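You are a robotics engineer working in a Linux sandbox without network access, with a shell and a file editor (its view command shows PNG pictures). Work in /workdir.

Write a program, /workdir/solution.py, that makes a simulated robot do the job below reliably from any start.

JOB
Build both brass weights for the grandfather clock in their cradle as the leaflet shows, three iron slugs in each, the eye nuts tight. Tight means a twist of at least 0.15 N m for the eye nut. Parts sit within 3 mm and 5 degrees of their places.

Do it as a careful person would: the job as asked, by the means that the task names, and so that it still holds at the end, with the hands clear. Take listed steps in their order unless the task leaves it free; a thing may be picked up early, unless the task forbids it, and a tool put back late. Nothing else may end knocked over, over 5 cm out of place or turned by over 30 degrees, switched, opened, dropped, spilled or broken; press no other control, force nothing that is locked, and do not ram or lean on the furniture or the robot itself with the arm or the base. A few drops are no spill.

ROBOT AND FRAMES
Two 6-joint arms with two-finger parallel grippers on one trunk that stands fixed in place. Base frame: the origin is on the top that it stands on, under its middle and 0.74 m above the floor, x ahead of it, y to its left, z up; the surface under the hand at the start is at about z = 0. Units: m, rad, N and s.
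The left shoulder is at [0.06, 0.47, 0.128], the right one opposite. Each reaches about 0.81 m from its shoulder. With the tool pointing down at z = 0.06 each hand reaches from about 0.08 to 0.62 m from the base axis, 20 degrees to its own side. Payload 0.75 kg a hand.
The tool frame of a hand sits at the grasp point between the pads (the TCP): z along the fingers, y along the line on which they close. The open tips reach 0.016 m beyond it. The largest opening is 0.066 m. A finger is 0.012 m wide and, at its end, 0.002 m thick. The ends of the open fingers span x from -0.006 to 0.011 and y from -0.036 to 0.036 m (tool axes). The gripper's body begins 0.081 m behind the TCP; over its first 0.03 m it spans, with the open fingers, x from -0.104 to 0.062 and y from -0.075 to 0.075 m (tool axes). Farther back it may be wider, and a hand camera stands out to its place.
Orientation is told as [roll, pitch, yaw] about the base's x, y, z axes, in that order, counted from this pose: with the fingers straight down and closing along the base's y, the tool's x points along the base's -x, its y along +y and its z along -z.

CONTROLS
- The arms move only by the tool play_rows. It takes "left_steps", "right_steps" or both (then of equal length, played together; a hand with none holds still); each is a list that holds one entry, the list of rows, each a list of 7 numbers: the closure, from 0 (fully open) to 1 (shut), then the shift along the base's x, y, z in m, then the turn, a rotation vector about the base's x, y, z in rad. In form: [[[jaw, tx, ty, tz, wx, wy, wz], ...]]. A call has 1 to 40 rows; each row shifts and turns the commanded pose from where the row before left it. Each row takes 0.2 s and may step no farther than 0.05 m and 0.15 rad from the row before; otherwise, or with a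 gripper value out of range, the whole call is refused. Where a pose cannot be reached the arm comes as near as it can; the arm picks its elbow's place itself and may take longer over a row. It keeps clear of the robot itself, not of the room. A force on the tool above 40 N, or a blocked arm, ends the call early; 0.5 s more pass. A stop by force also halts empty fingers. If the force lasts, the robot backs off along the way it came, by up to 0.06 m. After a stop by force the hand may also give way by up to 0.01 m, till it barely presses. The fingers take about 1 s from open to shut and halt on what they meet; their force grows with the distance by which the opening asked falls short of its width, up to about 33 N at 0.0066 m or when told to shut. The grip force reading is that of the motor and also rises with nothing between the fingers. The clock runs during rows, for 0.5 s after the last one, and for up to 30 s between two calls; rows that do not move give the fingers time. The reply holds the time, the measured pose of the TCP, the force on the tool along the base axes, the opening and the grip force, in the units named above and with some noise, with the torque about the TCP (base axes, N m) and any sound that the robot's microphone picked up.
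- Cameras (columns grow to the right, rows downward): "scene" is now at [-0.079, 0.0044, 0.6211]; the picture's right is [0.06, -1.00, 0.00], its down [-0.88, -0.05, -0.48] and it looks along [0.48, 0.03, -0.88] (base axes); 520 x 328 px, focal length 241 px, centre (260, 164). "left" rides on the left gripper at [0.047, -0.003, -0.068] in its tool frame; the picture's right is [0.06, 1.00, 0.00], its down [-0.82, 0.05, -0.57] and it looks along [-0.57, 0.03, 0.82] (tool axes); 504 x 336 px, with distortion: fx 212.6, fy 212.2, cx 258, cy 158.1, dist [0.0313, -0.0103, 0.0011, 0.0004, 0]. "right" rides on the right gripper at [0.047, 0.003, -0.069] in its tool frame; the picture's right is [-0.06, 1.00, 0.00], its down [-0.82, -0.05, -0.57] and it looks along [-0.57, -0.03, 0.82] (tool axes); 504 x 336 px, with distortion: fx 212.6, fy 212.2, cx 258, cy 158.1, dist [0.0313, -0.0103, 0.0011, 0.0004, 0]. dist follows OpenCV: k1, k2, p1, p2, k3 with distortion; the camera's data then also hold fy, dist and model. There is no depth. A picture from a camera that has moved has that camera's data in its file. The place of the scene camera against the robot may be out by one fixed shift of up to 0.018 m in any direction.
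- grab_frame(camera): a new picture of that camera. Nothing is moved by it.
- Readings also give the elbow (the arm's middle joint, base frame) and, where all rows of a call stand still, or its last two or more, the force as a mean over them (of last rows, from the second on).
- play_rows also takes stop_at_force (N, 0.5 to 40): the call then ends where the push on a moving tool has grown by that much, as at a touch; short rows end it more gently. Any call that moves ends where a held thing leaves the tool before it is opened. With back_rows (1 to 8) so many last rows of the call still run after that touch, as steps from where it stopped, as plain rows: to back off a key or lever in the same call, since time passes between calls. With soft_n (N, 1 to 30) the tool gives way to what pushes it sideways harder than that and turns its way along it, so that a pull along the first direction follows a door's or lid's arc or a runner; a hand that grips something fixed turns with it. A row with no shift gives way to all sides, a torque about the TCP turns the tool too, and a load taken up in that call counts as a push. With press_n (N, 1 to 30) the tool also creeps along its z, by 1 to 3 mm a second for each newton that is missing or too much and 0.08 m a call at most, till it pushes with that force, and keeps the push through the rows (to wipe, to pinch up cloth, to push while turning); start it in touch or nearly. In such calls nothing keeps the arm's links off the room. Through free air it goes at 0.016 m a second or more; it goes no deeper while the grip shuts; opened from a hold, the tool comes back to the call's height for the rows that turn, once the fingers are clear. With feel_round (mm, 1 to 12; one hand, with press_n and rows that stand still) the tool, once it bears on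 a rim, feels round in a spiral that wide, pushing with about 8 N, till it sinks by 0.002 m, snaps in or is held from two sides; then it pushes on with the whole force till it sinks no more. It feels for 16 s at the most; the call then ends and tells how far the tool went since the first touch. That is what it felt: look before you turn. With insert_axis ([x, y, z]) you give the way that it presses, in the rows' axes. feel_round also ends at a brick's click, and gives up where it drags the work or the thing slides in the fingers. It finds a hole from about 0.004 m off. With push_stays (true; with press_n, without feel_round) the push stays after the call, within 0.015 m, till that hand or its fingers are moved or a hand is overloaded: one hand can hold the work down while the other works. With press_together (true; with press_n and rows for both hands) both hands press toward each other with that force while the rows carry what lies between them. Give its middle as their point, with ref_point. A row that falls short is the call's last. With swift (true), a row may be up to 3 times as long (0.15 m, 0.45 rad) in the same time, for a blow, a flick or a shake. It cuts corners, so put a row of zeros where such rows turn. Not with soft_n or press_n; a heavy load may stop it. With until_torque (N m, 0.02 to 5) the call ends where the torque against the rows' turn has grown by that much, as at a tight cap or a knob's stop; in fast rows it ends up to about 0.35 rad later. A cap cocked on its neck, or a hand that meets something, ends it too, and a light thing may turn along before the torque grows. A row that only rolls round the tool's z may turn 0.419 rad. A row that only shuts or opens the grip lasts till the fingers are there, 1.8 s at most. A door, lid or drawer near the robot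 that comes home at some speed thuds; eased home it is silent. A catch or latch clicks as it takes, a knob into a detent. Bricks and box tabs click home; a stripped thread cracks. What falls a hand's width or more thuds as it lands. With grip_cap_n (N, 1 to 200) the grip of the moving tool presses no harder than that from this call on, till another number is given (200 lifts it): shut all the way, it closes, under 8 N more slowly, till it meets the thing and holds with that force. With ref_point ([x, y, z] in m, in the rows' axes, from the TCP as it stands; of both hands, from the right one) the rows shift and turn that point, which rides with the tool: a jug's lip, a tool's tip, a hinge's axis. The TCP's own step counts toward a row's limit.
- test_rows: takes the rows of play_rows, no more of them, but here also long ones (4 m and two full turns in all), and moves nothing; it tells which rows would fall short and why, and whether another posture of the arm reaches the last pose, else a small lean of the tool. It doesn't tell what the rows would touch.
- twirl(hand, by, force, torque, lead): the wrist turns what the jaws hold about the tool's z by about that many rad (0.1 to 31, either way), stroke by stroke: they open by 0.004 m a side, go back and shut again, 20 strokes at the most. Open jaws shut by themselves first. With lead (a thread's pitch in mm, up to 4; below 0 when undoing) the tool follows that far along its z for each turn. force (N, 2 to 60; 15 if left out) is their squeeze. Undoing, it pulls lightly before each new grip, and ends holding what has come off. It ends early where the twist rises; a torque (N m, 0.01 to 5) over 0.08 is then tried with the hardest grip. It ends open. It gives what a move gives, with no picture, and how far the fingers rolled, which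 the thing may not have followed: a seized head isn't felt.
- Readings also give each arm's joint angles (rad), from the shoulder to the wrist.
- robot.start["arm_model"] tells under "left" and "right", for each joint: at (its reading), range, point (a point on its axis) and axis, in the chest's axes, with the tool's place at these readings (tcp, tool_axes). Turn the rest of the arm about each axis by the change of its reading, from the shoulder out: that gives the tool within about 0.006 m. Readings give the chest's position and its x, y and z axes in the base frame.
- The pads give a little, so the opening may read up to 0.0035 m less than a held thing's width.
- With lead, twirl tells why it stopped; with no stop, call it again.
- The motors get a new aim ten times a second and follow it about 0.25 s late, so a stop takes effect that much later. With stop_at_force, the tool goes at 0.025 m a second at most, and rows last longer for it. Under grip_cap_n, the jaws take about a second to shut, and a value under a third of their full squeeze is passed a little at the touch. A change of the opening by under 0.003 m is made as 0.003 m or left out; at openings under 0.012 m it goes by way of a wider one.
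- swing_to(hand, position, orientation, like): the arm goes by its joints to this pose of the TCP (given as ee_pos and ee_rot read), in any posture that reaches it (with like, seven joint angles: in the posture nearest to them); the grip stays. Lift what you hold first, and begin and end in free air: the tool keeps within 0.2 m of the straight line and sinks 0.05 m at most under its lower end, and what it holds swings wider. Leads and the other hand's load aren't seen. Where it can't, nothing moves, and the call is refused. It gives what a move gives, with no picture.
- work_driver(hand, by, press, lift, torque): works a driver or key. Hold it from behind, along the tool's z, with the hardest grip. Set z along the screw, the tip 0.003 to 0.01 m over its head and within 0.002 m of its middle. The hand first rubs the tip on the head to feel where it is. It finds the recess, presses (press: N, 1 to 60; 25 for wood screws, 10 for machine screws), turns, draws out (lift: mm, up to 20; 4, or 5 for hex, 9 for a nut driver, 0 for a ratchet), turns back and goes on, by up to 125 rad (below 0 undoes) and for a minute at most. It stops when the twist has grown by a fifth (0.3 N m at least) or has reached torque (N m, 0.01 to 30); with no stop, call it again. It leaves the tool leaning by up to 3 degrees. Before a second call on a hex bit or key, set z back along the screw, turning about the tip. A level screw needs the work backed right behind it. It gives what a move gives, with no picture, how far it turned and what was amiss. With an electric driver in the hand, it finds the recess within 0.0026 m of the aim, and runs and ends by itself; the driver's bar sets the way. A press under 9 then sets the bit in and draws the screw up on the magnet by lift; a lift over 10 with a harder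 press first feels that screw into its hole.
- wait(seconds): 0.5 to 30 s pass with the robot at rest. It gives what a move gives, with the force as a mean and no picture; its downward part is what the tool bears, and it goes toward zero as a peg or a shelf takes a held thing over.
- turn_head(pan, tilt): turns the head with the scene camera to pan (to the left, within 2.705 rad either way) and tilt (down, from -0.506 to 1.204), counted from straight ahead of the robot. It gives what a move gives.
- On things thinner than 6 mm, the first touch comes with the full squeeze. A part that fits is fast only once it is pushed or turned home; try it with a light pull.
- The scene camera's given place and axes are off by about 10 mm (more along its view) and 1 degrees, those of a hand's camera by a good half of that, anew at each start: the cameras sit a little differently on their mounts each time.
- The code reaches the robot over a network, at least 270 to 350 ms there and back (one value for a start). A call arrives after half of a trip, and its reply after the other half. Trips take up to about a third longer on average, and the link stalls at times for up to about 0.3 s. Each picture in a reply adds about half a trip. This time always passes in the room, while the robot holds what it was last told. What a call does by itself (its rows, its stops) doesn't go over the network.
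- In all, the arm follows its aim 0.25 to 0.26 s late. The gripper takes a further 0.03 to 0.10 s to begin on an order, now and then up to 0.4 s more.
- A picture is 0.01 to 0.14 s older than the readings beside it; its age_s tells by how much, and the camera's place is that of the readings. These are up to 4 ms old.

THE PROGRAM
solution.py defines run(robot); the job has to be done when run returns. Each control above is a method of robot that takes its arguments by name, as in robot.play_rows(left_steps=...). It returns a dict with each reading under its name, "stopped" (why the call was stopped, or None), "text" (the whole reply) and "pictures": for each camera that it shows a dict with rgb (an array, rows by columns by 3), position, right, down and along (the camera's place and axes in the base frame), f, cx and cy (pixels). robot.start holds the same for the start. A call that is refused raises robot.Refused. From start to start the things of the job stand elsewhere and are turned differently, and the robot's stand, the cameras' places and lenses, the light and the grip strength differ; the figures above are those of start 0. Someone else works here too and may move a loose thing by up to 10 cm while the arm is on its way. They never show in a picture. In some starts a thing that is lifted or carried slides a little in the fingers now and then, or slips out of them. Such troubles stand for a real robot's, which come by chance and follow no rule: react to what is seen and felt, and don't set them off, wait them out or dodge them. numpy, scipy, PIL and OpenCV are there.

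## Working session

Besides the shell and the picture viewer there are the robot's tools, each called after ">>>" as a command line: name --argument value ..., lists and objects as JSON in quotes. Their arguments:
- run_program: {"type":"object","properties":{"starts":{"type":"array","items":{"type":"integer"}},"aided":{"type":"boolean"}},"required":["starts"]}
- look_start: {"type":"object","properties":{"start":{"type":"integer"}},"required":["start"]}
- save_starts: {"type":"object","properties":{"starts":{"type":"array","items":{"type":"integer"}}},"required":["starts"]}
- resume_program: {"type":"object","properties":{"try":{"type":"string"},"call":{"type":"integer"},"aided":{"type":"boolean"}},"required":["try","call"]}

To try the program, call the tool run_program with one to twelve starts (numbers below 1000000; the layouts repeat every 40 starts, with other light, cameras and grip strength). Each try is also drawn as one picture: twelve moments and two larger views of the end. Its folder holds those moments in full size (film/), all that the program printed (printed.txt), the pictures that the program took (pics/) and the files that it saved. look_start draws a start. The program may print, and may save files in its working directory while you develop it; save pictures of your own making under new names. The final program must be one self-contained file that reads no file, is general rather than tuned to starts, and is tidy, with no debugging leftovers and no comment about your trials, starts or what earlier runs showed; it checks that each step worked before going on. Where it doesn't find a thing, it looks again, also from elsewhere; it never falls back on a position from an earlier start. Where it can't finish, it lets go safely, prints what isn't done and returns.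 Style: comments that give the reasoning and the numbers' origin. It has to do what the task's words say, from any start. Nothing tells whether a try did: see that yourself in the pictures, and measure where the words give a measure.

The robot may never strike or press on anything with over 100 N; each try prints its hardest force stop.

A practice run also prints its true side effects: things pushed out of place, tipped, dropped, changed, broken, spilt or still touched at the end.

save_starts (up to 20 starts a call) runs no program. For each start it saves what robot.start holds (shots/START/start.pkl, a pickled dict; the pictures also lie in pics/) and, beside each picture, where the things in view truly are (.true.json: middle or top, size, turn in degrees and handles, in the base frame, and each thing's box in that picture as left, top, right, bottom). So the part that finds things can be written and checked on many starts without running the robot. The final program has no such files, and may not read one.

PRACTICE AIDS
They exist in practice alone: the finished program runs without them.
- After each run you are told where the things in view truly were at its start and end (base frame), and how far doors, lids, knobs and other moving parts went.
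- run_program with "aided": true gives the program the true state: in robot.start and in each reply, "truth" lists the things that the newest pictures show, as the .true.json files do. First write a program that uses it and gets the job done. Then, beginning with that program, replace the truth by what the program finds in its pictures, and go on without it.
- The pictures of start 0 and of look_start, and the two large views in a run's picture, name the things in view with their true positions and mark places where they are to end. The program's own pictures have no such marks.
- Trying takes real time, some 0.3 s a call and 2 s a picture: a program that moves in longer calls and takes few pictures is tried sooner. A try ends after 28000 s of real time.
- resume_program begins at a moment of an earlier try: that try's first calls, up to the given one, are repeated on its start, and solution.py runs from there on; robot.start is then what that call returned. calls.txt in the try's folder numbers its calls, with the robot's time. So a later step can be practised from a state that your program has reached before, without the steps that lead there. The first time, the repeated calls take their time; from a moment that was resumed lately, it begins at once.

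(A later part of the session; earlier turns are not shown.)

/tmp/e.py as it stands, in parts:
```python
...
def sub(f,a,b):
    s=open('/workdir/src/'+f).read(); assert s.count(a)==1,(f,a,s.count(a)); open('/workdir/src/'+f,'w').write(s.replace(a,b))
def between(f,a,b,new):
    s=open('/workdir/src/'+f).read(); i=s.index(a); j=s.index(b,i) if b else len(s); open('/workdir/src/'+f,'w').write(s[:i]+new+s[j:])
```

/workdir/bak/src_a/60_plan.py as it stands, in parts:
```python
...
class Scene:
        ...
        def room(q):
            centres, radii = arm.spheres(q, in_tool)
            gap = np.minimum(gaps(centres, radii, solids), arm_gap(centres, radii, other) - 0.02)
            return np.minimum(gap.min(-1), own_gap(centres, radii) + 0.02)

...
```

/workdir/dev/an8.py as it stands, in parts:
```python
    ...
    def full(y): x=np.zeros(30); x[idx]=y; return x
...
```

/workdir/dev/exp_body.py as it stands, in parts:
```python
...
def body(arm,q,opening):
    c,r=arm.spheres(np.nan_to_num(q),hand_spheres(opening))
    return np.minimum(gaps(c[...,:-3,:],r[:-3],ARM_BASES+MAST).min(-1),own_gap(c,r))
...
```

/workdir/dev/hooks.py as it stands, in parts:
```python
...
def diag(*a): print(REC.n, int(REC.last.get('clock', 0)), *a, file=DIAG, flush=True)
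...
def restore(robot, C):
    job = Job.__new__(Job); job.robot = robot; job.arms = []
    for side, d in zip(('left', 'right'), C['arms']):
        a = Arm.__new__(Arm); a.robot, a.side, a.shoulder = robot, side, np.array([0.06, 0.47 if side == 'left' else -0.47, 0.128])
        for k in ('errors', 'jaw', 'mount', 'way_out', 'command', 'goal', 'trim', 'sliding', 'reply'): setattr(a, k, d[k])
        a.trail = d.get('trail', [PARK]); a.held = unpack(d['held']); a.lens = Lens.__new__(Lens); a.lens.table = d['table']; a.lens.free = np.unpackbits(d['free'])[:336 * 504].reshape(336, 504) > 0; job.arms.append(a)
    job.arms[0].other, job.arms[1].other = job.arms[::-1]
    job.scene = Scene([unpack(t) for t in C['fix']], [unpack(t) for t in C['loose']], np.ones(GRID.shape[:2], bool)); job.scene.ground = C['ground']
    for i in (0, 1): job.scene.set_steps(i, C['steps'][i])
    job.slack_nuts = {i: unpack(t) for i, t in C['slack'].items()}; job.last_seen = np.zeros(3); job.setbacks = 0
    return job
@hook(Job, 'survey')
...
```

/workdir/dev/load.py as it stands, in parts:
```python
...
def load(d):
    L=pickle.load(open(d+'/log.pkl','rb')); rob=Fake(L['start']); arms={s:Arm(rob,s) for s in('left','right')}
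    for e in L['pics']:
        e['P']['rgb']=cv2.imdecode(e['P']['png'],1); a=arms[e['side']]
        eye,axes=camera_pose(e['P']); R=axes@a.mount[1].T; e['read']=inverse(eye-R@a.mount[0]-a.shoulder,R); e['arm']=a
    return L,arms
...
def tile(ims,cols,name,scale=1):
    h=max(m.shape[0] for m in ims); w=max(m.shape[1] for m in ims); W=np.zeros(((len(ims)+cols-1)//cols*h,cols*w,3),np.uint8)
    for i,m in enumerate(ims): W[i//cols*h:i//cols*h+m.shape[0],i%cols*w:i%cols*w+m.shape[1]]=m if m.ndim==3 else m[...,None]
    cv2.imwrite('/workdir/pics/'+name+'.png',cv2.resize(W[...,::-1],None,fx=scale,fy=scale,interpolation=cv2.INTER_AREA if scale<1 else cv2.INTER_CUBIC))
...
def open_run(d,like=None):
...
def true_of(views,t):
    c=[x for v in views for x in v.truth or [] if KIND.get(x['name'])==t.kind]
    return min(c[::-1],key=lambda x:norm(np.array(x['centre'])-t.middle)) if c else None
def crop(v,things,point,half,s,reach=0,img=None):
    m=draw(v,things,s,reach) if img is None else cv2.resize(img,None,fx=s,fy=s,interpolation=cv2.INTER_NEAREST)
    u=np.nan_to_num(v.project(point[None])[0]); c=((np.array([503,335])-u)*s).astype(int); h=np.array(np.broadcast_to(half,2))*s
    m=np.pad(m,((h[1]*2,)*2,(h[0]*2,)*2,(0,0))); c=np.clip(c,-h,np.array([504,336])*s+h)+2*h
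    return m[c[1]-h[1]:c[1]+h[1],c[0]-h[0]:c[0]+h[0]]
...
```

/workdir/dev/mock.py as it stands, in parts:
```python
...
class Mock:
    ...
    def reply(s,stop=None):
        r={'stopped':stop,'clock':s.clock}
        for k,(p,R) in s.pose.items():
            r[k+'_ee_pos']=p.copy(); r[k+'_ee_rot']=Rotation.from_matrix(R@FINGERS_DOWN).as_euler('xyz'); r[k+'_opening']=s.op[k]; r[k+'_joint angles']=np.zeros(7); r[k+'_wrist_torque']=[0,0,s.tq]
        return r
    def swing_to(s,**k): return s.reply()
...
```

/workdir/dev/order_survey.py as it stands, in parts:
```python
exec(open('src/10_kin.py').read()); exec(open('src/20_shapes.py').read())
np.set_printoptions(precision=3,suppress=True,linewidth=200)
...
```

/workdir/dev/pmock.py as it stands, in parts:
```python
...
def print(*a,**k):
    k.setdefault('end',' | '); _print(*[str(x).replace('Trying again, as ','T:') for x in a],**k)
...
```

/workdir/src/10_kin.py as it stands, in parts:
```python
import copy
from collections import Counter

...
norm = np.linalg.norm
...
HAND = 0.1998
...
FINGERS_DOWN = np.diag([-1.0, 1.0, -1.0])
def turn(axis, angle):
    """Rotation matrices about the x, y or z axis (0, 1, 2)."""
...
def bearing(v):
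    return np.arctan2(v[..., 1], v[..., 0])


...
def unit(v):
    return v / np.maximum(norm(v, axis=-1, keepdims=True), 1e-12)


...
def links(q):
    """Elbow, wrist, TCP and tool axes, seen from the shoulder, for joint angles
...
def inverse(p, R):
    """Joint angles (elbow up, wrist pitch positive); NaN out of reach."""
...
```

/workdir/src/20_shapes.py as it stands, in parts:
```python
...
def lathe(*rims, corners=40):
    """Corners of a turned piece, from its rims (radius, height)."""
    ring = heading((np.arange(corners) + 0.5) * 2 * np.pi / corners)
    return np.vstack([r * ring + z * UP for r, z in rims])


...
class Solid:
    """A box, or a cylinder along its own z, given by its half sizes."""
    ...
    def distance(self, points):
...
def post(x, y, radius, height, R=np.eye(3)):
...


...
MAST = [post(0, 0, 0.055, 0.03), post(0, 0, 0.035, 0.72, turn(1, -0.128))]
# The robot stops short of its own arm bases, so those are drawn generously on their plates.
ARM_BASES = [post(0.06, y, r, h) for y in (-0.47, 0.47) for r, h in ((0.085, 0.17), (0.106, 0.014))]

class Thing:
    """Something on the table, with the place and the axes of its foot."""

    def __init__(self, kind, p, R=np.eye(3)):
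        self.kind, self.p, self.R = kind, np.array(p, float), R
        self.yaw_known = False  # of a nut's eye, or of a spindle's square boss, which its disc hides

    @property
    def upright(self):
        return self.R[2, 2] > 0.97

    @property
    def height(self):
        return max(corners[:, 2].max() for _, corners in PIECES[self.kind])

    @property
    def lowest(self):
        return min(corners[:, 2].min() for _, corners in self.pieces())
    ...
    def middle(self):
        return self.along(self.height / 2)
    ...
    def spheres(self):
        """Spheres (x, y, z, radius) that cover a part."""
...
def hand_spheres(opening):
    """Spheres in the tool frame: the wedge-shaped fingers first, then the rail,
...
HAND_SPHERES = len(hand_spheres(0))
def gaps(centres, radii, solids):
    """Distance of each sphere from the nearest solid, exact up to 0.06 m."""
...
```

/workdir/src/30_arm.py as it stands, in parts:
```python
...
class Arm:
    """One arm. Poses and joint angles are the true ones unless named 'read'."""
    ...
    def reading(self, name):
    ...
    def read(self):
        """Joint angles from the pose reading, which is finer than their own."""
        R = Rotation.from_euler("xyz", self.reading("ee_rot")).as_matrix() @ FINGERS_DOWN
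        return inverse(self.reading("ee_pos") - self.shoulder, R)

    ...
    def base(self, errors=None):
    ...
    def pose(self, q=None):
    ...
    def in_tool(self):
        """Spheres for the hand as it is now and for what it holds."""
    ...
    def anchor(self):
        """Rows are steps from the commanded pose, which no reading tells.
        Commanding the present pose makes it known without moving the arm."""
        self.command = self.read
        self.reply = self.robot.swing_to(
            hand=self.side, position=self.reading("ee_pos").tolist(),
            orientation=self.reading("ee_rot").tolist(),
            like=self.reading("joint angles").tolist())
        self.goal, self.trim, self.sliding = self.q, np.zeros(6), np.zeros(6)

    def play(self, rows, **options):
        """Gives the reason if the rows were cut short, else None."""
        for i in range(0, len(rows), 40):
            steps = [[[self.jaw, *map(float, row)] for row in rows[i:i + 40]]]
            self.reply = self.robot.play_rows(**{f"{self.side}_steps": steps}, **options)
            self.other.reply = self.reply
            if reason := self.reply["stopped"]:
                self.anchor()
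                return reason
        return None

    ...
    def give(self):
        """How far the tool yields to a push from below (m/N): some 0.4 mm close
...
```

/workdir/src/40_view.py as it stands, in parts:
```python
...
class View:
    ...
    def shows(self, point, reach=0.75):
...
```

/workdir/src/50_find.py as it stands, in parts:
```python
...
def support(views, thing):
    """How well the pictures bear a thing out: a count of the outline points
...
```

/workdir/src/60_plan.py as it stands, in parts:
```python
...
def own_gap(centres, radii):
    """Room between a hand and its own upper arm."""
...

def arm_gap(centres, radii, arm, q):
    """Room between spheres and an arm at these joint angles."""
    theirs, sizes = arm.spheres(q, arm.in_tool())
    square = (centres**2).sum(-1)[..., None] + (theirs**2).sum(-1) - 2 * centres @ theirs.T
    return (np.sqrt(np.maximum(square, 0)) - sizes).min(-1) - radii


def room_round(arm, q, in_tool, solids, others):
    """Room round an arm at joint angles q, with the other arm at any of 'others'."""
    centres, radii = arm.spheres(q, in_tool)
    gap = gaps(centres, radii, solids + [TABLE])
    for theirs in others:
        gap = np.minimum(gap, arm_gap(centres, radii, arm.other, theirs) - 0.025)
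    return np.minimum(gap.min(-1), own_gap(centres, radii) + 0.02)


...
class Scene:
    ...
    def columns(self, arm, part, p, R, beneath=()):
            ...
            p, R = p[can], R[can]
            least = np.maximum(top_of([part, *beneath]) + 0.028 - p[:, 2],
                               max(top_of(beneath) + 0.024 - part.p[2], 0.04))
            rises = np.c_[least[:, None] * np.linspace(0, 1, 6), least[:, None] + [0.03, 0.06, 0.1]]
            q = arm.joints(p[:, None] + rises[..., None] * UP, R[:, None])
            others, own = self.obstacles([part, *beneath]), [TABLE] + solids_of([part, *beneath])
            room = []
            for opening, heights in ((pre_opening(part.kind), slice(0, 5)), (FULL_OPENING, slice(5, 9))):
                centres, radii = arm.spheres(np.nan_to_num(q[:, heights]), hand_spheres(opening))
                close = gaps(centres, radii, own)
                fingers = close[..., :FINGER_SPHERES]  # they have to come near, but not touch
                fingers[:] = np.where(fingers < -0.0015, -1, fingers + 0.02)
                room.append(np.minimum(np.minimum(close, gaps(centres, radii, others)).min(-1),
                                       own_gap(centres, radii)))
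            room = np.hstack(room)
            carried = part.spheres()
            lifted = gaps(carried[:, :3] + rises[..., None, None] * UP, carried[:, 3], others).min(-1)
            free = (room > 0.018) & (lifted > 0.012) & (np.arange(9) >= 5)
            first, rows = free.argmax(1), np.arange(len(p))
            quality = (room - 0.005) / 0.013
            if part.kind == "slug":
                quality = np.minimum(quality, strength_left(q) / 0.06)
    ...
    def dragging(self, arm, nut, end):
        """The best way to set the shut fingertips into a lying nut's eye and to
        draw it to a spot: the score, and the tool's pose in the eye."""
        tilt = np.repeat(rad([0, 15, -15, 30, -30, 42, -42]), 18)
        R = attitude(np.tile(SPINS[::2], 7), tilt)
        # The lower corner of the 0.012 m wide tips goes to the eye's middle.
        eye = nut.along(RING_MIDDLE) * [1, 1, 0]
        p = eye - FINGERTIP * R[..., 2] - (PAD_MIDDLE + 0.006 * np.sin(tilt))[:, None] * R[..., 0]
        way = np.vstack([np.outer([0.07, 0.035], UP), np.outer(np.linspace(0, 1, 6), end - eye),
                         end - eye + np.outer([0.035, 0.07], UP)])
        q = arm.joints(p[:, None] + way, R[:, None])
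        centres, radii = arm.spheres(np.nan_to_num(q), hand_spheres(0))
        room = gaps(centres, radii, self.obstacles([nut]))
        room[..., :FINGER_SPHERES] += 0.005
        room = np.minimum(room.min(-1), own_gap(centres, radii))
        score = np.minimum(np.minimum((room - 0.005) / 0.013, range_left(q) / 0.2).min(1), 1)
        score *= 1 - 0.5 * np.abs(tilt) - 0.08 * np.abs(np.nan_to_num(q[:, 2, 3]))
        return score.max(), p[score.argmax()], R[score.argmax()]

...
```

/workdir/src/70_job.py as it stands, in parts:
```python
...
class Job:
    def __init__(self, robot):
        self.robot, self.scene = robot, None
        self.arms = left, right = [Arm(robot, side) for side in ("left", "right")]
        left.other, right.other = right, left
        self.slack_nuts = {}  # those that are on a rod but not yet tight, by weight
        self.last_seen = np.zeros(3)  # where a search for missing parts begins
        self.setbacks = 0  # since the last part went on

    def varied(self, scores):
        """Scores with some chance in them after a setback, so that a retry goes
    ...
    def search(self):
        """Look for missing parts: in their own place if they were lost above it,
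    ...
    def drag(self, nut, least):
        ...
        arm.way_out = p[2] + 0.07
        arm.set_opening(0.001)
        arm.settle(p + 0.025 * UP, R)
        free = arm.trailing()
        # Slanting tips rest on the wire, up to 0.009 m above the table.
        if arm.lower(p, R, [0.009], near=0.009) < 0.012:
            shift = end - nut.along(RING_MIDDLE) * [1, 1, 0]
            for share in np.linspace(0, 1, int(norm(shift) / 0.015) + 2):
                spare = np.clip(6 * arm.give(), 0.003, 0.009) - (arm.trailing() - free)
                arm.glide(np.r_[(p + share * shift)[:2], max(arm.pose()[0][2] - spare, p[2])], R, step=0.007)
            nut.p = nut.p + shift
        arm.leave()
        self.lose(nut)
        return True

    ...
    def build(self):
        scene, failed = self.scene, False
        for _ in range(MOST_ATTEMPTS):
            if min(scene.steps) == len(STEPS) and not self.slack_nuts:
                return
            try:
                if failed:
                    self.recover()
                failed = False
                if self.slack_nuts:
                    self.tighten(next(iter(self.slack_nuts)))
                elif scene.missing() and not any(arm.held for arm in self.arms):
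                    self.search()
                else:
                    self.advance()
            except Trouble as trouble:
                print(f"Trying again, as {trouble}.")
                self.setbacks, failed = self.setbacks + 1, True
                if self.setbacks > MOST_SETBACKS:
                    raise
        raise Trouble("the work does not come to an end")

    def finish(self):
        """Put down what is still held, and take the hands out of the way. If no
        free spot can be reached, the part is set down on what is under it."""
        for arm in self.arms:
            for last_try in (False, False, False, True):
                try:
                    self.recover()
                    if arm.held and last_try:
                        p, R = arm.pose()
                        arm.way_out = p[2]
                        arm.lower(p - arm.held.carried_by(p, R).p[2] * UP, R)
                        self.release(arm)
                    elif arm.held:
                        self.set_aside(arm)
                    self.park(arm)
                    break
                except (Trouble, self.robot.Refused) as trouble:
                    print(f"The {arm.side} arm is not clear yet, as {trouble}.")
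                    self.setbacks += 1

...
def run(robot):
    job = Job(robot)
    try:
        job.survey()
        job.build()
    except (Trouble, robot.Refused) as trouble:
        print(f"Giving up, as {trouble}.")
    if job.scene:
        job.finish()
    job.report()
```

```bash
cd /workdir; cat > dev/ev_body.py <<'E'
exec(open('dev/load.py').read())
import re
from collections import Counter
D=pickle.load(open('runs/038_start44/body.pkl','rb'))
def arm(side):
    a=Arm.__new__(Arm); a.side=side; a.shoulder=np.array([.06,.47 if side=='left' else -.47,.128]); a.errors=np.zeros(17); return a
A={s:arm(s) for s in('left','right')}
S=[];why=Counter()
for side,op,path,text in D:
    m=re.search(r'\(row (\d+): ([^;]*);',text)
    why[m.group(2) if m else text[:30]]+=1
    if m and "body" in m.group(2): k=int(m.group(1)); S.append((side,op,path[k-1],path[k],path[:k]))
    elif not m: S.append((side,op,path[-1],None,path))
if __name__=='__main__':
    print(why)
    names=['finger']*28+['rail']*4+['cam']*2+['motor']*4+['wrist']*3+['fore']*7
    T={}
    for side,op,q0,q1,_ in S:
        a=A[side]; c,r=a.spheres(q0 if q1 is None else q1,hand_spheres(op))
        G={'post':gaps(c[:-3],r[:-3],ARM_BASES[::2]),'plate':gaps(c[:-3],r[:-3],ARM_BASES[1::2]),'mast':gaps(c[:-3],r[:-3],MAST),'upper':(norm(c[:-10,None]-c[-3:],axis=-1)-r[:-10,None]-r[-3:]).min(1)}
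        k=min(G,key=lambda k:G[k].min()); i=G[k].argmin()
        T.setdefault((k,names[i],q1 is not None),[]).append(G[k].min())
    for k in sorted(T): print(k,len(T[k]),(np.percentile(T[k],[0,10,50,90,100])*1000).round(0))
E
python dev/ev_body.py
```

```text
Counter({"the arm would meet the robot's body": 984, 'every row is in reach': 216})
('mast', 'cam', False) 5 [-30. -28. -24. -21. -20.]
('mast', 'cam', True) 3 [-26. -24. -15. -14. -14.]
('mast', 'finger', False) 2 [-25. -25. -24. -23. -22.]
('mast', 'finger', True) 9 [-25. -25.  -9.  -1.   2.]
('mast', 'fore', True) 2 [-46. -44. -35. -26. -24.]
('mast', 'motor', False) 18 [-46. -34. -28. -22. -20.]
('mast', 'motor', True) 9 [-38. -37. -28. -10.  -5.]
('mast', 'rail', False) 11 [-45. -36. -24. -21. -21.]
('mast', 'rail', True) 27 [-51. -32. -23. -12.  -8.]
('mast', 'wrist', False) 6 [-47. -42. -34. -21. -21.]
('plate', 'finger', True) 10 [ 4.  6. 18. 24. 26.]
('post', 'cam', False) 12 [-44. -40. -26. -21. -21.]
('post', 'cam', True) 93 [-42. -30.  -9.  12.  28.]
('post', 'finger', False) 86 [-42. -35. -25. -21. -20.]
('post', 'finger', True) 198 [-44. -32. -13.  23.  39.]
('post', 'motor', False) 66 [-50. -41. -29. -22. -20.]
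('post', 'motor', True) 144 [-46. -37. -15.  12.  30.]
('post', 'rail', False) 10 [-34. -29. -25. -22. -20.]
('post', 'rail', True) 488 [-37. -16.  -0.  15.  36.]
('post', 'wrist', True) 1 [14. 14. 14. 14. 14.]
```

```bash
cd /workdir; cat > /tmp/t3.py <<'E'
__name__='x'
exec(open('dev/ev_body.py').read())
ims=[]
for frame in (0,1):
    free=[];hit=[]
    for side,op,q0,q1,path in S:
        a=A[side]
        for q,L in [(q,free) for q in path[-6:]]:
            c,r=a.spheres(q,hand_spheres(op)); c=c[:-10]-a.shoulder*[1,1,0]
            if frame: c=c@turn(2,q[0])
            L.append(np.c_[c,r[:-10]])
    F=np.vstack(free); F=F[norm(F[:,:2],axis=1)<.2]
    for z in (.015,.04,.07,.10,.13,.16,.19,.22):
        m=np.zeros((320,320,3),np.uint8)
        for x,y,h,r in F[np.abs(F[:,2]-z)<F[:,3]]:
            cv2.circle(m,(int(160-y*1000),int(160-x*1000)),int(1000*np.sqrt(r*r-(h-z)**2)),(200,200,200) if r>.016 else (120,200,120),-1)
        for r in (50,85,120): cv2.circle(m,(160,160),r,(255,0,0),1)
        cv2.putText(m,'%s z%d'%(('fix','turret')[frame],z*1000),(3,14),0,.5,(255,255,0),1); ims.append(m)
tile(ims,4,'dbg')
E
python /tmp/t3.py
```

```text
(no output)
```

View /workdir/pics/dbg.png

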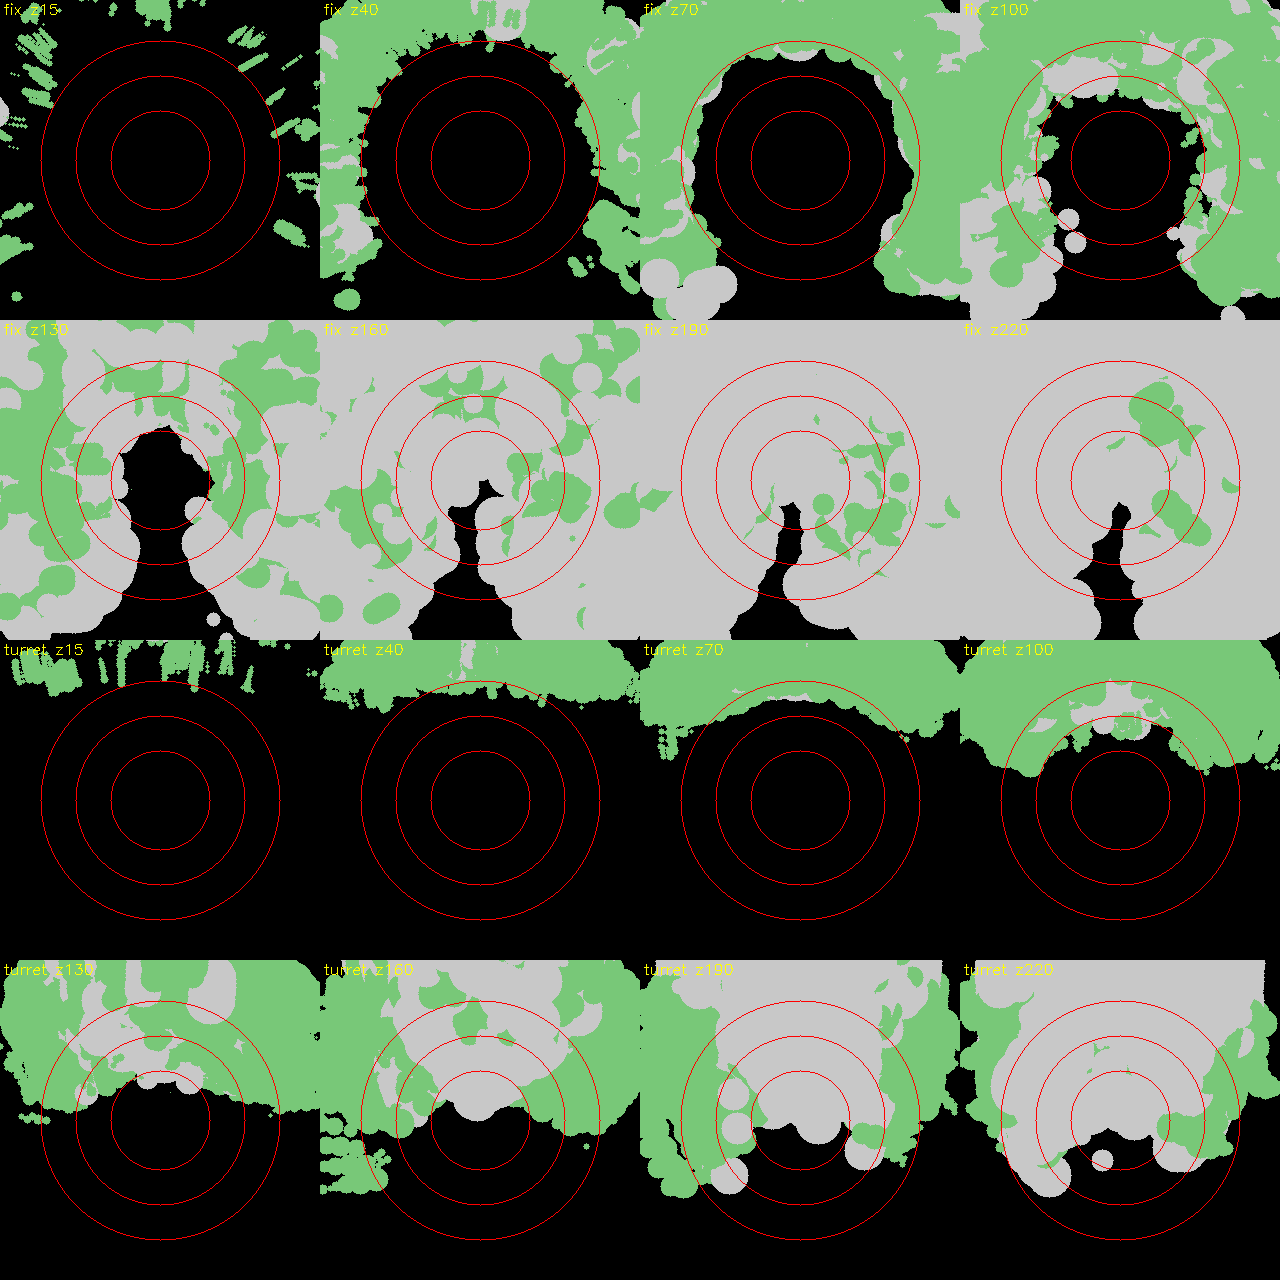

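```bash
cd /workdir; cat > /tmp/t4.py <<'E'
__name__='x'
exec(open('dev/ev_body.py').read())
from scipy.optimize import least_squares
rows=[]
for side,op,q0,q1,path in S:
    if q1 is None: continue
    a=A[side]; c,r=a.spheres((q0+q1)/2,hand_spheres(op))
    if gaps(c,r,MAST).min()<0.01: continue
    p,R=a.pose((q0+q1)/2); o=a.shoulder*[1,1,0]
    rows.append((c[:-10]-o,r[:-10],p-o,R,op,side))
C=np.array([r[0] for r in rows]); Rr=rows[0][1]; P=np.array([r[2] for r in rows]); RR=np.array([r[3] for r in rows]); OP=np.array([r[4] for r in rows])
grp=np.array([0]*28+[1]*4+[2]*2+[3]*4+[4]*3)
def g1(x): return (norm(C-[x[0],0,x[1]],axis=-1)-Rr-x[2])
s=least_squares(lambda x:g1(x).min(1),[0,.03,.12],loss='soft_l1',f_scale=.005); print(s.x,np.percentile(g1(s.x).min(1)*1000,[0,1,10,50,90,99,100]).round(0))
G=g1(s.x); k=grp[G.argmin(1)]
for i in range(5): 
    if (k==i).any(): print(i,(k==i).sum(),np.percentile(G.min(1)[k==i]*1000,[0,10,50,90,100]).round(0))
for o in (0,.03,.066): print(o,np.percentile(G.min(1)[(OP==o)&(k==0)]*1000,[0,10,50,90,100]).round(0))
# sphere centre in the tool frame
T=np.einsum('nij,ni->nj',RR,np.array([s.x[0],0,s.x[1]])-P)
U=T-unit(T-[0,0,-.06])*s.x[2]
ims=[]
for i,j in((0,2),(1,2),(0,1)):
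    m=np.zeros((520,520,3),np.uint8)
    for x in hand_spheres(.066): cv2.circle(m,(int(260+x[i]*2000),int(260+(x[j]+.06*(j==2))*2000)),int(x[3]*2000),(90,90,90),1)
    for u,o in zip(U,OP): cv2.circle(m,(int(260+u[i]*2000),int(260+(u[j]+.06*(j==2))*2000)),2,(255,255,0) if o>.05 else (0,200,255),-1)
    ims.append(m)
tile(ims,3,'dbg')
pickle.dump(rows,open('/tmp/rows.pkl','wb'))
E
python /tmp/t4.py
```

```text
[-0.0012  0.0483  0.1141] [-37. -35. -16.   0.  15.  30.  33.]
0 557 [-37. -12.   0.  16.  33.]
1 223 [-17.  -7.   5.  17.  26.]
2 59 [-37. -32. -12.   7.  30.]
3 95 [-35. -27. -10.   6.  21.]
0 [-22.  -7.  12.  29.  33.]
0.03 [-34.  -7.   8.  17.  31.]
0.066 [-37. -15.  -2.   4.  30.]
```

```bash
cd /workdir; cat > /tmp/t5.py <<'E'
exec(open('dev/load.py').read())
from scipy.optimize import least_squares
rows=pickle.load(open('/tmp/rows.pkl','rb'))
P=np.array([r[2] for r in rows]); RR=np.array([r[3] for r in rows]); OP=np.array([r[4] for r in rows])
def g(x):
    z=np.linspace(x[3],-.2,60); pts=P[:,None]+z[:,None]*RR[:,None,:,2]
    c=np.zeros_like(pts); c[...,0]=x[0]; c[...,2]=np.clip(pts[...,2],x[4],x[1])
    return (norm(pts-c,axis=-1)-x[2]).min(1)
s=least_squares(g,[0,.04,.16,-.02,-.1],loss='soft_l1',f_scale=.003); print(s.x,np.percentile(g(s.x)*1000,[0,1,10,50,90,99,100]).round(0))
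T=np.einsum('nij,ni->nj',RR,np.array([s.x[0],0,s.x[1]])-P)
ims=[]
for X,Y in ((norm(T[:,:2],axis=1),T[:,2]+.05),(T[:,0],T[:,1])):
    m=np.zeros((640,640,3),np.uint8)
    for v in np.arange(-.2,.2,.05): cv2.line(m,(int(320+v*1500),0),(int(320+v*1500),640),(60,60,60)); cv2.line(m,(0,int(320+v*1500)),(640,int(320+v*1500)),(60,60,60))
    for x,y,e in zip(X,Y,g(s.x)): cv2.circle(m,(int(320+x*1500),int(320+y*1500)),2,(255,80,80) if e>.005 else (80,160,255) if e<-.005 else (255,255,255),-1)
    ims.append(m)
tile(ims,2,'dbg')
E
python /tmp/t5.py
```

```text
[-0.0008  0.0245  0.1848 -0.0557 -0.1   ] [-44. -34. -16.   0.  12.  32.  49.]
```

View /workdir/pics/dbg.png

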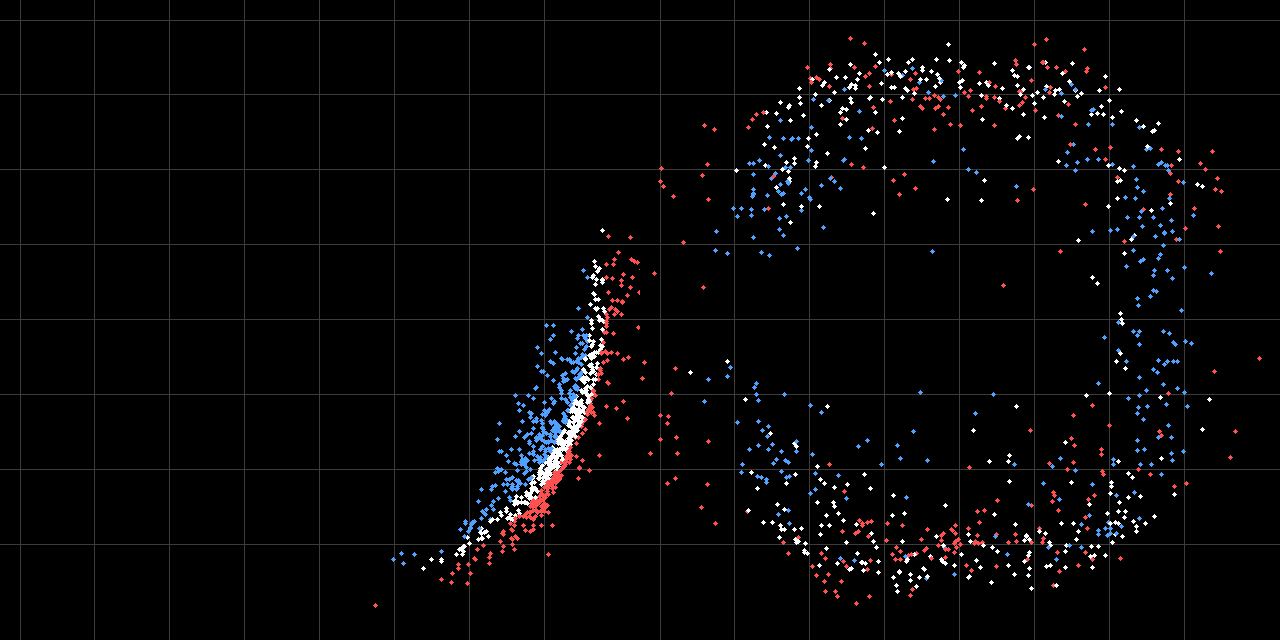

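```bash
cd /workdir; cat > /tmp/t6.py <<'E'
exec(open('dev/load.py').read())
from scipy.optimize import least_squares
import itertools
rows=pickle.load(open('/tmp/rows.pkl','rb'))
P=np.array([r[2] for r in rows]); RR=np.array([r[3] for r in rows]); OP=np.array([r[4] for r in rows])
def edges(lo,hi,n=9):
    out=[]
    for ax in range(3):
        o=[i for i in range(3) if i!=ax]
        for a,b in itertools.product((0,1),(0,1)):
            e=np.zeros((n,3)); e[:,ax]=np.linspace(0,1,n); e[:,o[0]]=a; e[:,o[1]]=b; out.append(e)
    return lo+np.vstack(out)*(hi-lo)
def sd(pts,lo,hi,cyl=False):
    l=np.abs(pts-(lo+hi)/2)
    if cyl: l[...,0]=np.hypot(l[...,0],l[...,1]); l[...,1]=0
    o=l-(hi-lo)/2; return norm(np.maximum(o,0),axis=-1)+np.minimum(o.max(-1),0)
def G(x,cyl):
    lo,hi=np.array([-x[0],-x[0 if cyl else 1],-.05]),np.array([x[0],x[0 if cyl else 1],x[2]]); out=[]
    E=edges(lo,hi,3) if not cyl else lathe((x[0],x[2]),corners=24)
    Et=np.einsum('nij,nki->nkj',RR,E-P[:,None])
    for b in x[4:].reshape(-1,5):
        l,h=np.array([b[0],-b[2],b[3]]),np.array([b[1],b[2],b[4]])
        pts=P[:,None]+edges(l,h)@RR.transpose(0,2,1)
        out.append(np.minimum(sd(pts,lo,hi,cyl).min(1),sd(Et,l,h).min(1))-x[3])
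    return np.array(out)
for cyl in (0,1):
  for boxes in ([[-.02,.03,.06,-.1,.016],[-.1,.06,.07,-.15,-.08]],[[-.1,.06,.075,-.15,-.05],[-.01,.02,.04,-.1,.016],[-.03,.04,.06,-.1,-.03]]):
    x0=np.r_[.09,.09,.075,.015,np.ravel(boxes)]
    s=least_squares(lambda x:np.r_[G(x,cyl).min(0),.03*(x-x0)],x0,loss='soft_l1',f_scale=.003,diff_step=None,max_nfev=30); g=G(s.x,cyl)
    print(cyl,(s.x[:4]*1000).round(0),(s.x[4:].reshape(-1,5)*1000).round(0).tolist(),np.bincount(g.argmin(0)),np.percentile(g.min(0)*1000,[0,1,10,50,90,99,100]).round(0),flush=True)
E
OMP_NUM_THREADS=1 timeout 500 python /tmp/t6.py
```

```text
0 [ 96.  99. 140. -46.] [[-52.0, 61.0, 87.0, -138.0, 13.0], [-93.0, 58.0, 105.0, -180.0, -63.0]] [642 292] [-31. -25. -12.   0.  12.  31.  49.]
0 [ 97.  98. 141. -49.] [[-117.0, 78.0, 72.0, -180.0, -63.0], [-55.0, 63.0, 89.0, -142.0, 13.0], [-24.0, 24.0, 118.0, -114.0, -41.0]] [131 597 206] [-28. -21. -10.   0.  10.  27.  49.]
1 [122.  90. 139. -33.] [[-32.0, 37.0, 58.0, -135.0, 1.0], [-46.0, 27.0, 81.0, -872.0, -57.0]] [561 373] [-27. -19. -10.  -0.  13.  42.  60.]
1 [117.  90. 135. -33.] [[-106.0, 64.0, 45.0, -390.0, -86.0], [-31.0, 40.0, 61.0, -305.0, 8.0], [-38.0, 21.0, 84.0, -259.0, -43.0]] [ 71 485 378] [-28. -20. -10.  -0.  11.  34.  55.]
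```

```bash
cd /workdir; cat > /tmp/t7.py <<'E'
exec(open('dev/load.py').read())
rows=pickle.load(open('/tmp/rows.pkl','rb'))
P=np.array([r[2] for r in rows]); RR=np.array([r[3] for r in rows]); OP=np.array([r[4] for r in rows])
W=P-HAND*RR[:,:,2]; Q0=turn(2,bearing(W)); N=len(P)
rng=np.random.default_rng(int(sys.argv[1])); M=int(sys.argv[2]); K=int(sys.argv[3]); T=int(sys.argv[4])
hs=hand_spheres(.066); H=np.c_[rng.uniform(-.03,.03,M),rng.uniform(0,.05,M),rng.uniform(-.12,0,M),np.full(M,.02)]; H[0,:3]=-.08,.01,-.12; H[1,:3]=.05,0,-.08
B=np.c_[rng.uniform(-.05,.05,K+T),rng.uniform(0,.05,K+T),rng.uniform(.02,.09,K+T),np.full(K+T,.05)]
B[K:,2]=.11;B[K:,3]=.04
mir=np.array([1,-1,1,1]); mh=[0,0]; mb=[0,0]; test=np.arange(N)%5==0
for it in range(1500):
    Hh=np.vstack([H,H*mir]); Bb=np.vstack([B,B*mir]); tur=np.tile(np.arange(K+T)>=K,2)
    c=P[:,None]+Hh[:,:3]@RR.transpose(0,2,1); b=np.where(tur[:,None],Bb[:,:3]@Q0.transpose(0,2,1),Bb[:,:3])
    d=c[:,:,None]-b[:,None]; n=norm(d,axis=-1); g=n-Hh[:,3,None]-Bb[:,3]; tau=.006*(.1)**(it/1500)
    gm=g.min((1,2)); w=np.exp(-(g-gm[:,None,None])/tau); w/=w.sum((1,2),keepdims=True); e=(w*g).sum((1,2))
    w=w*(np.clip(e/.003,-1,1)*~test)[:,None,None]; u=w[...,None]*d/n[...,None]
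    gh=np.c_[np.einsum('nmi,nij->mj',u.sum(2),RR),-w.sum((0,2))]; ub=-u.sum(1); gb=np.c_[np.where(tur[:,None],np.einsum('nki,nij->kj',ub,Q0),ub.sum(0)),-w.sum((0,1))]
    for X,G,m in((H,gh[:M]+gh[M:]*mir,mh),(B,gb[:K+T]+gb[K+T:]*mir,mb)):
        m[0]=.9*m[0]+.1*G; m[1]=.99*m[1]+.01*G*G; X-=.001*(1-it/1550)*m[0]/(np.sqrt(m[1]/(1-.99**(it+1)))+1e-2)
print('train',np.percentile(gm[~test]*1000,[0,1,10,50,90,99,100]).round(0),'test',np.percentile(gm[test]*1000,[0,1,10,50,90,99,100]).round(0))
i,j=np.unravel_index(g.reshape(N,-1).argmin(1),g.shape[1:])
print('H',[(*map(int,(h*1000).round()),int(c)) for h,c in zip(H,np.bincount(i%M,minlength=M)) if c>3]); print('B',[('T' if k>=K else 'F',*map(int,(h*1000).round()),int(c)) for k,(h,c) in enumerate(zip(B,np.bincount(j%(K+T),minlength=K+T))) if c>3])
E
export OMP_NUM_THREADS=1; (python /tmp/t7.py 1 8 6 2 > /tmp/o1.txt &); python /tmp/t7.py 2 8 8 0;  python /tmp/t7.py 3 5 4 0; cat /tmp/o1.txt
```

```text
train [-23.  -8.  -4.   0.   4.   9.  14.] test [-14. -13.  -5.  -0.   4.  10.  15.]
H [(-109, 24, -110, -3, 47), (38, 0, -92, 26, 26), (4, 45, -92, 33, 107), (-57, 42, -74, -6, 17), (-31, 63, -40, -8, 76), (17, 52, -32, 3, 173), (3, 33, 2, 9, 319), (-11, 43, -24, 8, 169)]
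B [('F', 1, 0, 89, 63, 36), ('F', 71, 60, 64, 30, 146), ('F', 15, 19, 169, 23, 96), ('F', 27, 7, 17, 91, 6), ('F', -38, 70, 62, 43, 107), ('F', -14, 75, 63, 42, 219), ('F', 45, 70, 65, 31, 125), ('F', 76, 28, 59, 41, 199)]
train [-33. -15.  -6.  -0.   5.  11.  20.] test [-24. -21.  -6.   0.   5.  12.  14.]
H [(-102, 22, -127, 5, 50), (3, 35, -2, 9, 275), (1, 37, -79, 38, 230), (-2, 36, -35, 24, 376)]
B [('F', 61, 30, 52, 56, 291), ('F', -1, 0, 151, 45, 122), ('F', -22, 53, 57, 64, 324), ('F', 42, 54, 60, 47, 197)]
train [-12.  -8.  -3.  -0.   3.   8.  14.] test [-11.  -9.  -5.  -0.   4.   9.  20.]
H [(-101, 13, -115, 7, 52), (0, 58, -88, 20, 53), (21, 49, -48, 4, 107), (-12, 42, -28, 8, 191), (-27, 61, -45, -6, 86), (19, 57, -21, -7, 136), (2, 33, 1, 7, 308)]
B [('F', 80, 62, 73, 22, 117), ('F', 48, 65, 63, 38, 170), ('F', -5, 80, 70, 34, 139), ('F', -28, 89, 74, 29, 125), ('F', -47, -73, 68, 35, 64), ('F', 77, 27, 59, 42, 191), ('T', 10, 20, 109, 46, 57), ('T', -28, 33, 131, 58, 71)]
```

```bash
cd /workdir; cat > /tmp/t8.py <<'E'
exec(open('dev/load.py').read())
from scipy.optimize import least_squares
rows=pickle.load(open('/tmp/rows.pkl','rb'))
P=np.array([r[2] for r in rows]); RR=np.array([r[3] for r in rows]); OP=np.array([r[4] for r in rows])
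H=hand_spheres(.066); C=P[:,None]+H[:,:3]@RR.transpose(0,2,1)
grp=np.array([0]*12+[1]*16+[2]*4+[3]*2+[4]*4+[5]*3)
def G(x,C=C):
    a=Solid((x[0],0,0),(x[1],x[2],x[3])).distance(C); b=Solid((0,0,0),(x[4],x[4],x[5]),cylinder=True).distance(C); c=Solid((0,0,0),(x[7],x[7],1),cylinder=True).distance(C)
    return np.minimum(np.maximum(a,c),b)-H[:,3]-x[6]-np.r_[0,x[8:]][grp]
for extra in (1,0):
    x0=np.r_[0,.08,.08,.07,.04,.16,.03,.1,np.zeros(5)]
    s=least_squares(lambda x:np.r_[G(x).min(1),.02*(x-x0),(0 if extra else 100)*x[8:]],x0,loss='soft_l1',f_scale=.004); g=G(s.x); k=grp[g.argmin(1)]
    print((s.x*1000).round(0),np.percentile(g.min(1)*1000,[0,1,10,50,90,99,100]).round(0))
    for i in range(6):
        if (k==i).any(): print('  ',i,(k==i).sum(),np.percentile(g.min(1)[k==i]*1000,[0,10,50,90,100]).round(0))
x=s.x
import re
for d in sorted(glob.glob('runs/036*')+glob.glob('runs/035*')+['runs/033_start72','runs/033_start93']):
    L=pickle.load(open(d+'/log.pkl','rb')); bad={int(l.split()[0]) for l in open(d+'/diag.txt') if 'out of reach' in l}; out=[]
    for n,side,cmd,goal,q,held,jaw,op,ft in L['moves']:
        if bad and n>min(bad): break
        _,_,p,R=links(cmd); p=p+[0,0,.128]; g=G(x,p+H[:,:3]@R.T).min(); g2=G(x,p+hand_spheres(op)[:,:3]@R.T).min()
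        if g<0.004 or n in bad: out.append('%d%s:%.0f/%.0f'%(n,'!'*(n in bad),g*1000,g2*1000))
    if out: print(d[5:],*out[-8:])
E
OMP_NUM_THREADS=1 python /tmp/t8.py
```

```text
[  9. 137. 148. 125.  86. 210. -43. 152.  -1.  -0.  -5.  -2.   5.] [-27. -12.  -6.   0.   5.  12.  17.]
   0 215 [-11.  -4.   0.   4.  16.]
   1 575 [-18.  -6.   0.   5.  16.]
   2 66 [-11.  -5.   0.   5.  16.]
   3 4 [-8. -7.  0.  5.  6.]
   4 69 [-27. -13.  -0.   9.  17.]
   5 5 [-4. -4. -2.  8.  9.]
[ 10. 133. 145. 122.  82. 207. -40. 149.  -0.   0.  -0.  -0.   0.] [-28. -14.  -6.   0.   5.  12.  17.]
   0 202 [-10.  -4.   1.   5.  17.]
   1 583 [-18.  -6.  -0.   4.  16.]
   2 64 [-11.  -5.   0.   6.  16.]
   3 11 [-12.  -7.  -1.   1.  10.]
   4 73 [-28. -14.  -1.   8.  16.]
   5 1 [13. 13. 13. 13. 13.]
033_start72 434!:-4/-4
033_start93 709:3/3 710:1/1 711:-1/-1 712:-1/-1 713:-1/-1
036_start44 313!:7/7
036_start46 517:0/0 518:-0/-0 519!:-1/-1
036_start54 374:3/3 375:3/3 376:3/3 377:3/3 378:3/3 488:3/3 489:-0/0 490!:-0/-0
036_start64 351!:5/5
036_start65 159:-5/7 160:-5/6 161:-5/5 162:-6/3 163:-6/5 164:-7/5 167:1/11 171!:-0/-0
```

```bash
cd /workdir; cat > /tmp/c4.py <<'E'
exec(open('/tmp/e.py').read())
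between('20_shapes.py','# The robot stops short of its own arm bases','\n\nclass Thing','''# The arms' bases, as test_rows shows them: a wide foot, and the turret on it.
ARM_BASES = [post(0.065, y, r, h) for y in (-0.47, 0.47) for r, h in ((0.105, 0.085), (0.055, 0.19))]
''')
sub('60_plan.py','''def arm_gap(''','''def base_gap(arm, q, hand):
    """Room between the spheres of a hand and the arm's base. The robot stops some
    0.008 m short of it, and goes by its readings in this, not by the true angles."""
    _, _, p, R = links(q - arm.errors[:6])
    centres = arm.shoulder + p[..., None, :] + hand[:, :3] @ np.swapaxes(R, -1, -2)
    return gaps(centres, hand[:, 3], ARM_BASES).min(-1) - 0.008


def arm_gap(''')
sub('60_plan.py','''    return np.minimum(gap.min(-1), own_gap(centres, radii) + 0.02)''','''    return np.min([gap.min(-1), own_gap(centres, radii) + 0.02, base_gap(arm, q, in_tool[:HAND_SPHERES])], 0)''')
sub('60_plan.py','''                centres, radii = arm.spheres(np.nan_to_num(q[:, heights]), hand_spheres(opening))
''','''                hand, postures = hand_spheres(opening), np.nan_to_num(q[:, heights])
                centres, radii = arm.spheres(postures, hand)
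''')
sub('60_plan.py','''                room.append(np.minimum(np.minimum(close, gaps(centres, radii, others)).min(-1),
                                       own_gap(centres, radii)))''','''                room.append(np.min([np.minimum(close, gaps(centres, radii, others)).min(-1),
                                    own_gap(centres, radii), base_gap(arm, postures, hand)], 0))''')
sub('60_plan.py','''        centres, radii = arm.spheres(np.nan_to_num(q), hand_spheres(0))
''','''        hand, postures = hand_spheres(0), np.nan_to_num(q)
        centres, radii = arm.spheres(postures, hand)
''')
sub('60_plan.py','''        room = np.minimum(room.min(-1), own_gap(centres, radii))
''','''        room = np.min([room.min(-1), own_gap(centres, radii), base_gap(arm, postures, hand)], 0)
''')
sub('60_plan.py','np.abs(np.nan_to_num(q[:, 2, 3]))','np.abs(postures[:, 2, 3])')
between('30_arm.py','        """Joint angles from the pose reading','\n    @property\n    def q','''        """Joint angles. The pose reading gives them more finely than their own
        reading does, unless the arm has got into an unusual posture."""
        R = Rotation.from_euler("xyz", self.reading("ee_rot")).as_matrix() @ FINGERS_DOWN
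        fine, coarse = inverse(self.reading("ee_pos") - self.shoulder, R), np.delete(self.reading("joint angles"), 2)
        return fine if np.abs(fine - coarse).max() < 0.05 else coarse
''')
between('30_arm.py','        self.reply = self.robot.swing_to(','        self.goal, self.trim, self.sliding = self.q','''        with contextlib.suppress(self.robot.Refused):  # at a limit; the command is close to the pose then
            self.reply = self.robot.swing_to(
                hand=self.side, position=self.reading("ee_pos").tolist(),
                orientation=self.reading("ee_rot").tolist(),
                like=self.reading("joint angles").tolist())
''')
sub('10_kin.py','import copy\n','import contextlib\nimport copy\n')
sub('30_arm.py','''        """Gives the reason if the rows were cut short, else None."""''','''        """Gives the reason if the rows were cut short or fell short, else None."""''')
sub('30_arm.py','''            if reason := self.reply["stopped"]:
                self.anchor()
                return reason''','''            reason = self.reply["stopped"] or ("out of reach" in self.reply["text"] and "a pose was out of reach")
            if reason:
                self.anchor()
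                return reason''')
sub('70_job.py','spare = np.clip(6 * arm.give(), 0.003, 0.009) -','spare = np.clip(6 * arm.give() - 0.001, 0.001, 0.009) -')
sub('70_job.py','''        self.setbacks = 0  # since the last part went on
''','''        self.setbacks = 0  # since the last part went on
        self.failures = Trouble, robot.Refused, ValueError  # the last where a fit or a plan breaks down
''')
sub('70_job.py','''            except Trouble as trouble:
                print(f"Trying again''','''            except self.failures as trouble:
                print(f"Trying again''')
sub('70_job.py','''                except (Trouble, self.robot.Refused) as trouble:''','''                except self.failures as trouble:''')
sub('70_job.py','''    except (Trouble, robot.Refused) as trouble:''','''    except job.failures as trouble:''')
sub('../dev/mock.py',"r={'stopped':stop,'clock':s.clock}","r={'stopped':stop,'clock':s.clock,'text':''}")
sub('../dev/mock.py',"r[k+'_joint angles']=np.zeros(7)","r[k+'_joint angles']=np.insert(inverse(p-s.sh[k],R),2,0)")
sub('../dev/hooks.py',"job.setbacks = 0\n","job.setbacks = 0; job.failures = (Trouble, ValueError) + ((robot.Refused,) if robot else ())\n")
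E
python /tmp/c4.py; cat > /tmp/t9.py <<'E'
__name__='x'
exec(open('dev/ev_body.py').read())
B=[];F=[]
for side,op,q0,q1,path in S:
    a=A[side]; c,r=a.spheres(q0,hand_spheres(.066))
    if gaps(c,r,MAST).min()<0.01: continue
    if q1 is not None: B.append(base_gap(a,(q0+q1)/2,hand_spheres(.066)))
print(np.percentile(np.array(B)*1000,[0,1,10,50,90,97,99,100]).round(0))
ims=[]
for d,call in (('036_start44',672),('036_start65',361)):
    L=open_run(d); C=L['checks'][[k for k in sorted(L['checks']) if k>=(321 if '44' in d else 115)][0]]
    for t in map(unpack,C['loose']):
        V=[L['view'](i) for i in range(len(L['pics'])) if L['pics'][i]['call']<(322 if '44' in d else 116)]
        x=true_of(V,t)
        if x is None or norm(np.array(x['centre'])-t.middle)>.015:
            print(d,t.kind,t.middle.round(3),'tilt %.0f'%np.degrees(np.arccos(t.R[2,2])))
            W=sorted((v for v in V if v.shows(t.middle,.6)),key=lambda v:-support([v],t)[0])[:4]
            print('   ',[(v.number,round(norm(v.eye-t.middle),2),*np.round(support([v],t),2).tolist()) for v in W])
            ims+=[crop(v,[t],t.middle,(50,40),3) for v in W]+[np.zeros((240,300,3),np.uint8)]*(4-len(W))
tile(ims,4,'dbg')
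E
OMP_NUM_THREADS=1 python /tmp/t9.py | sed 's/np.float64//g'
```

```text
[-57. -39. -24.  -9.  -1.   2.   4.   9.]
036_start44 slug [ 0.133 -0.64   0.024] tilt 90
    [(18, (0.46), 19.65, 0.59), (20, (0.6), 10.39, 0.49), (23, (0.55), 8.13, 0.4), (13, (0.38), -0.71, -0.12)]
036_start44 slug [0.164 0.691 0.024] tilt 90
    [(70, (0.4), 16.68, 0.61), (68, (0.48), 7.54, 0.37), (27, (0.46), -0.35, -0.07), (60, (0.54), -1.33, -0.21)]
036_start65 nut [ 0.393 -0.02   0.029] tilt 64
    [(39, (0.26), 12.81, 0.72), (41, (0.33), 9.82, 0.66), (12, (0.38), 9.5, 0.61), (0, (0.39), 5.54, 0.47)]
036_start65 slug [ 0.806 -0.306  0.024] tilt 90
    [(39, (0.57), 7.48, 0.39), (30, (0.57), -1.2, -0.07), (21, (0.47), -1.42, -0.22), (14, (0.47), -3.03, -0.33)]
```

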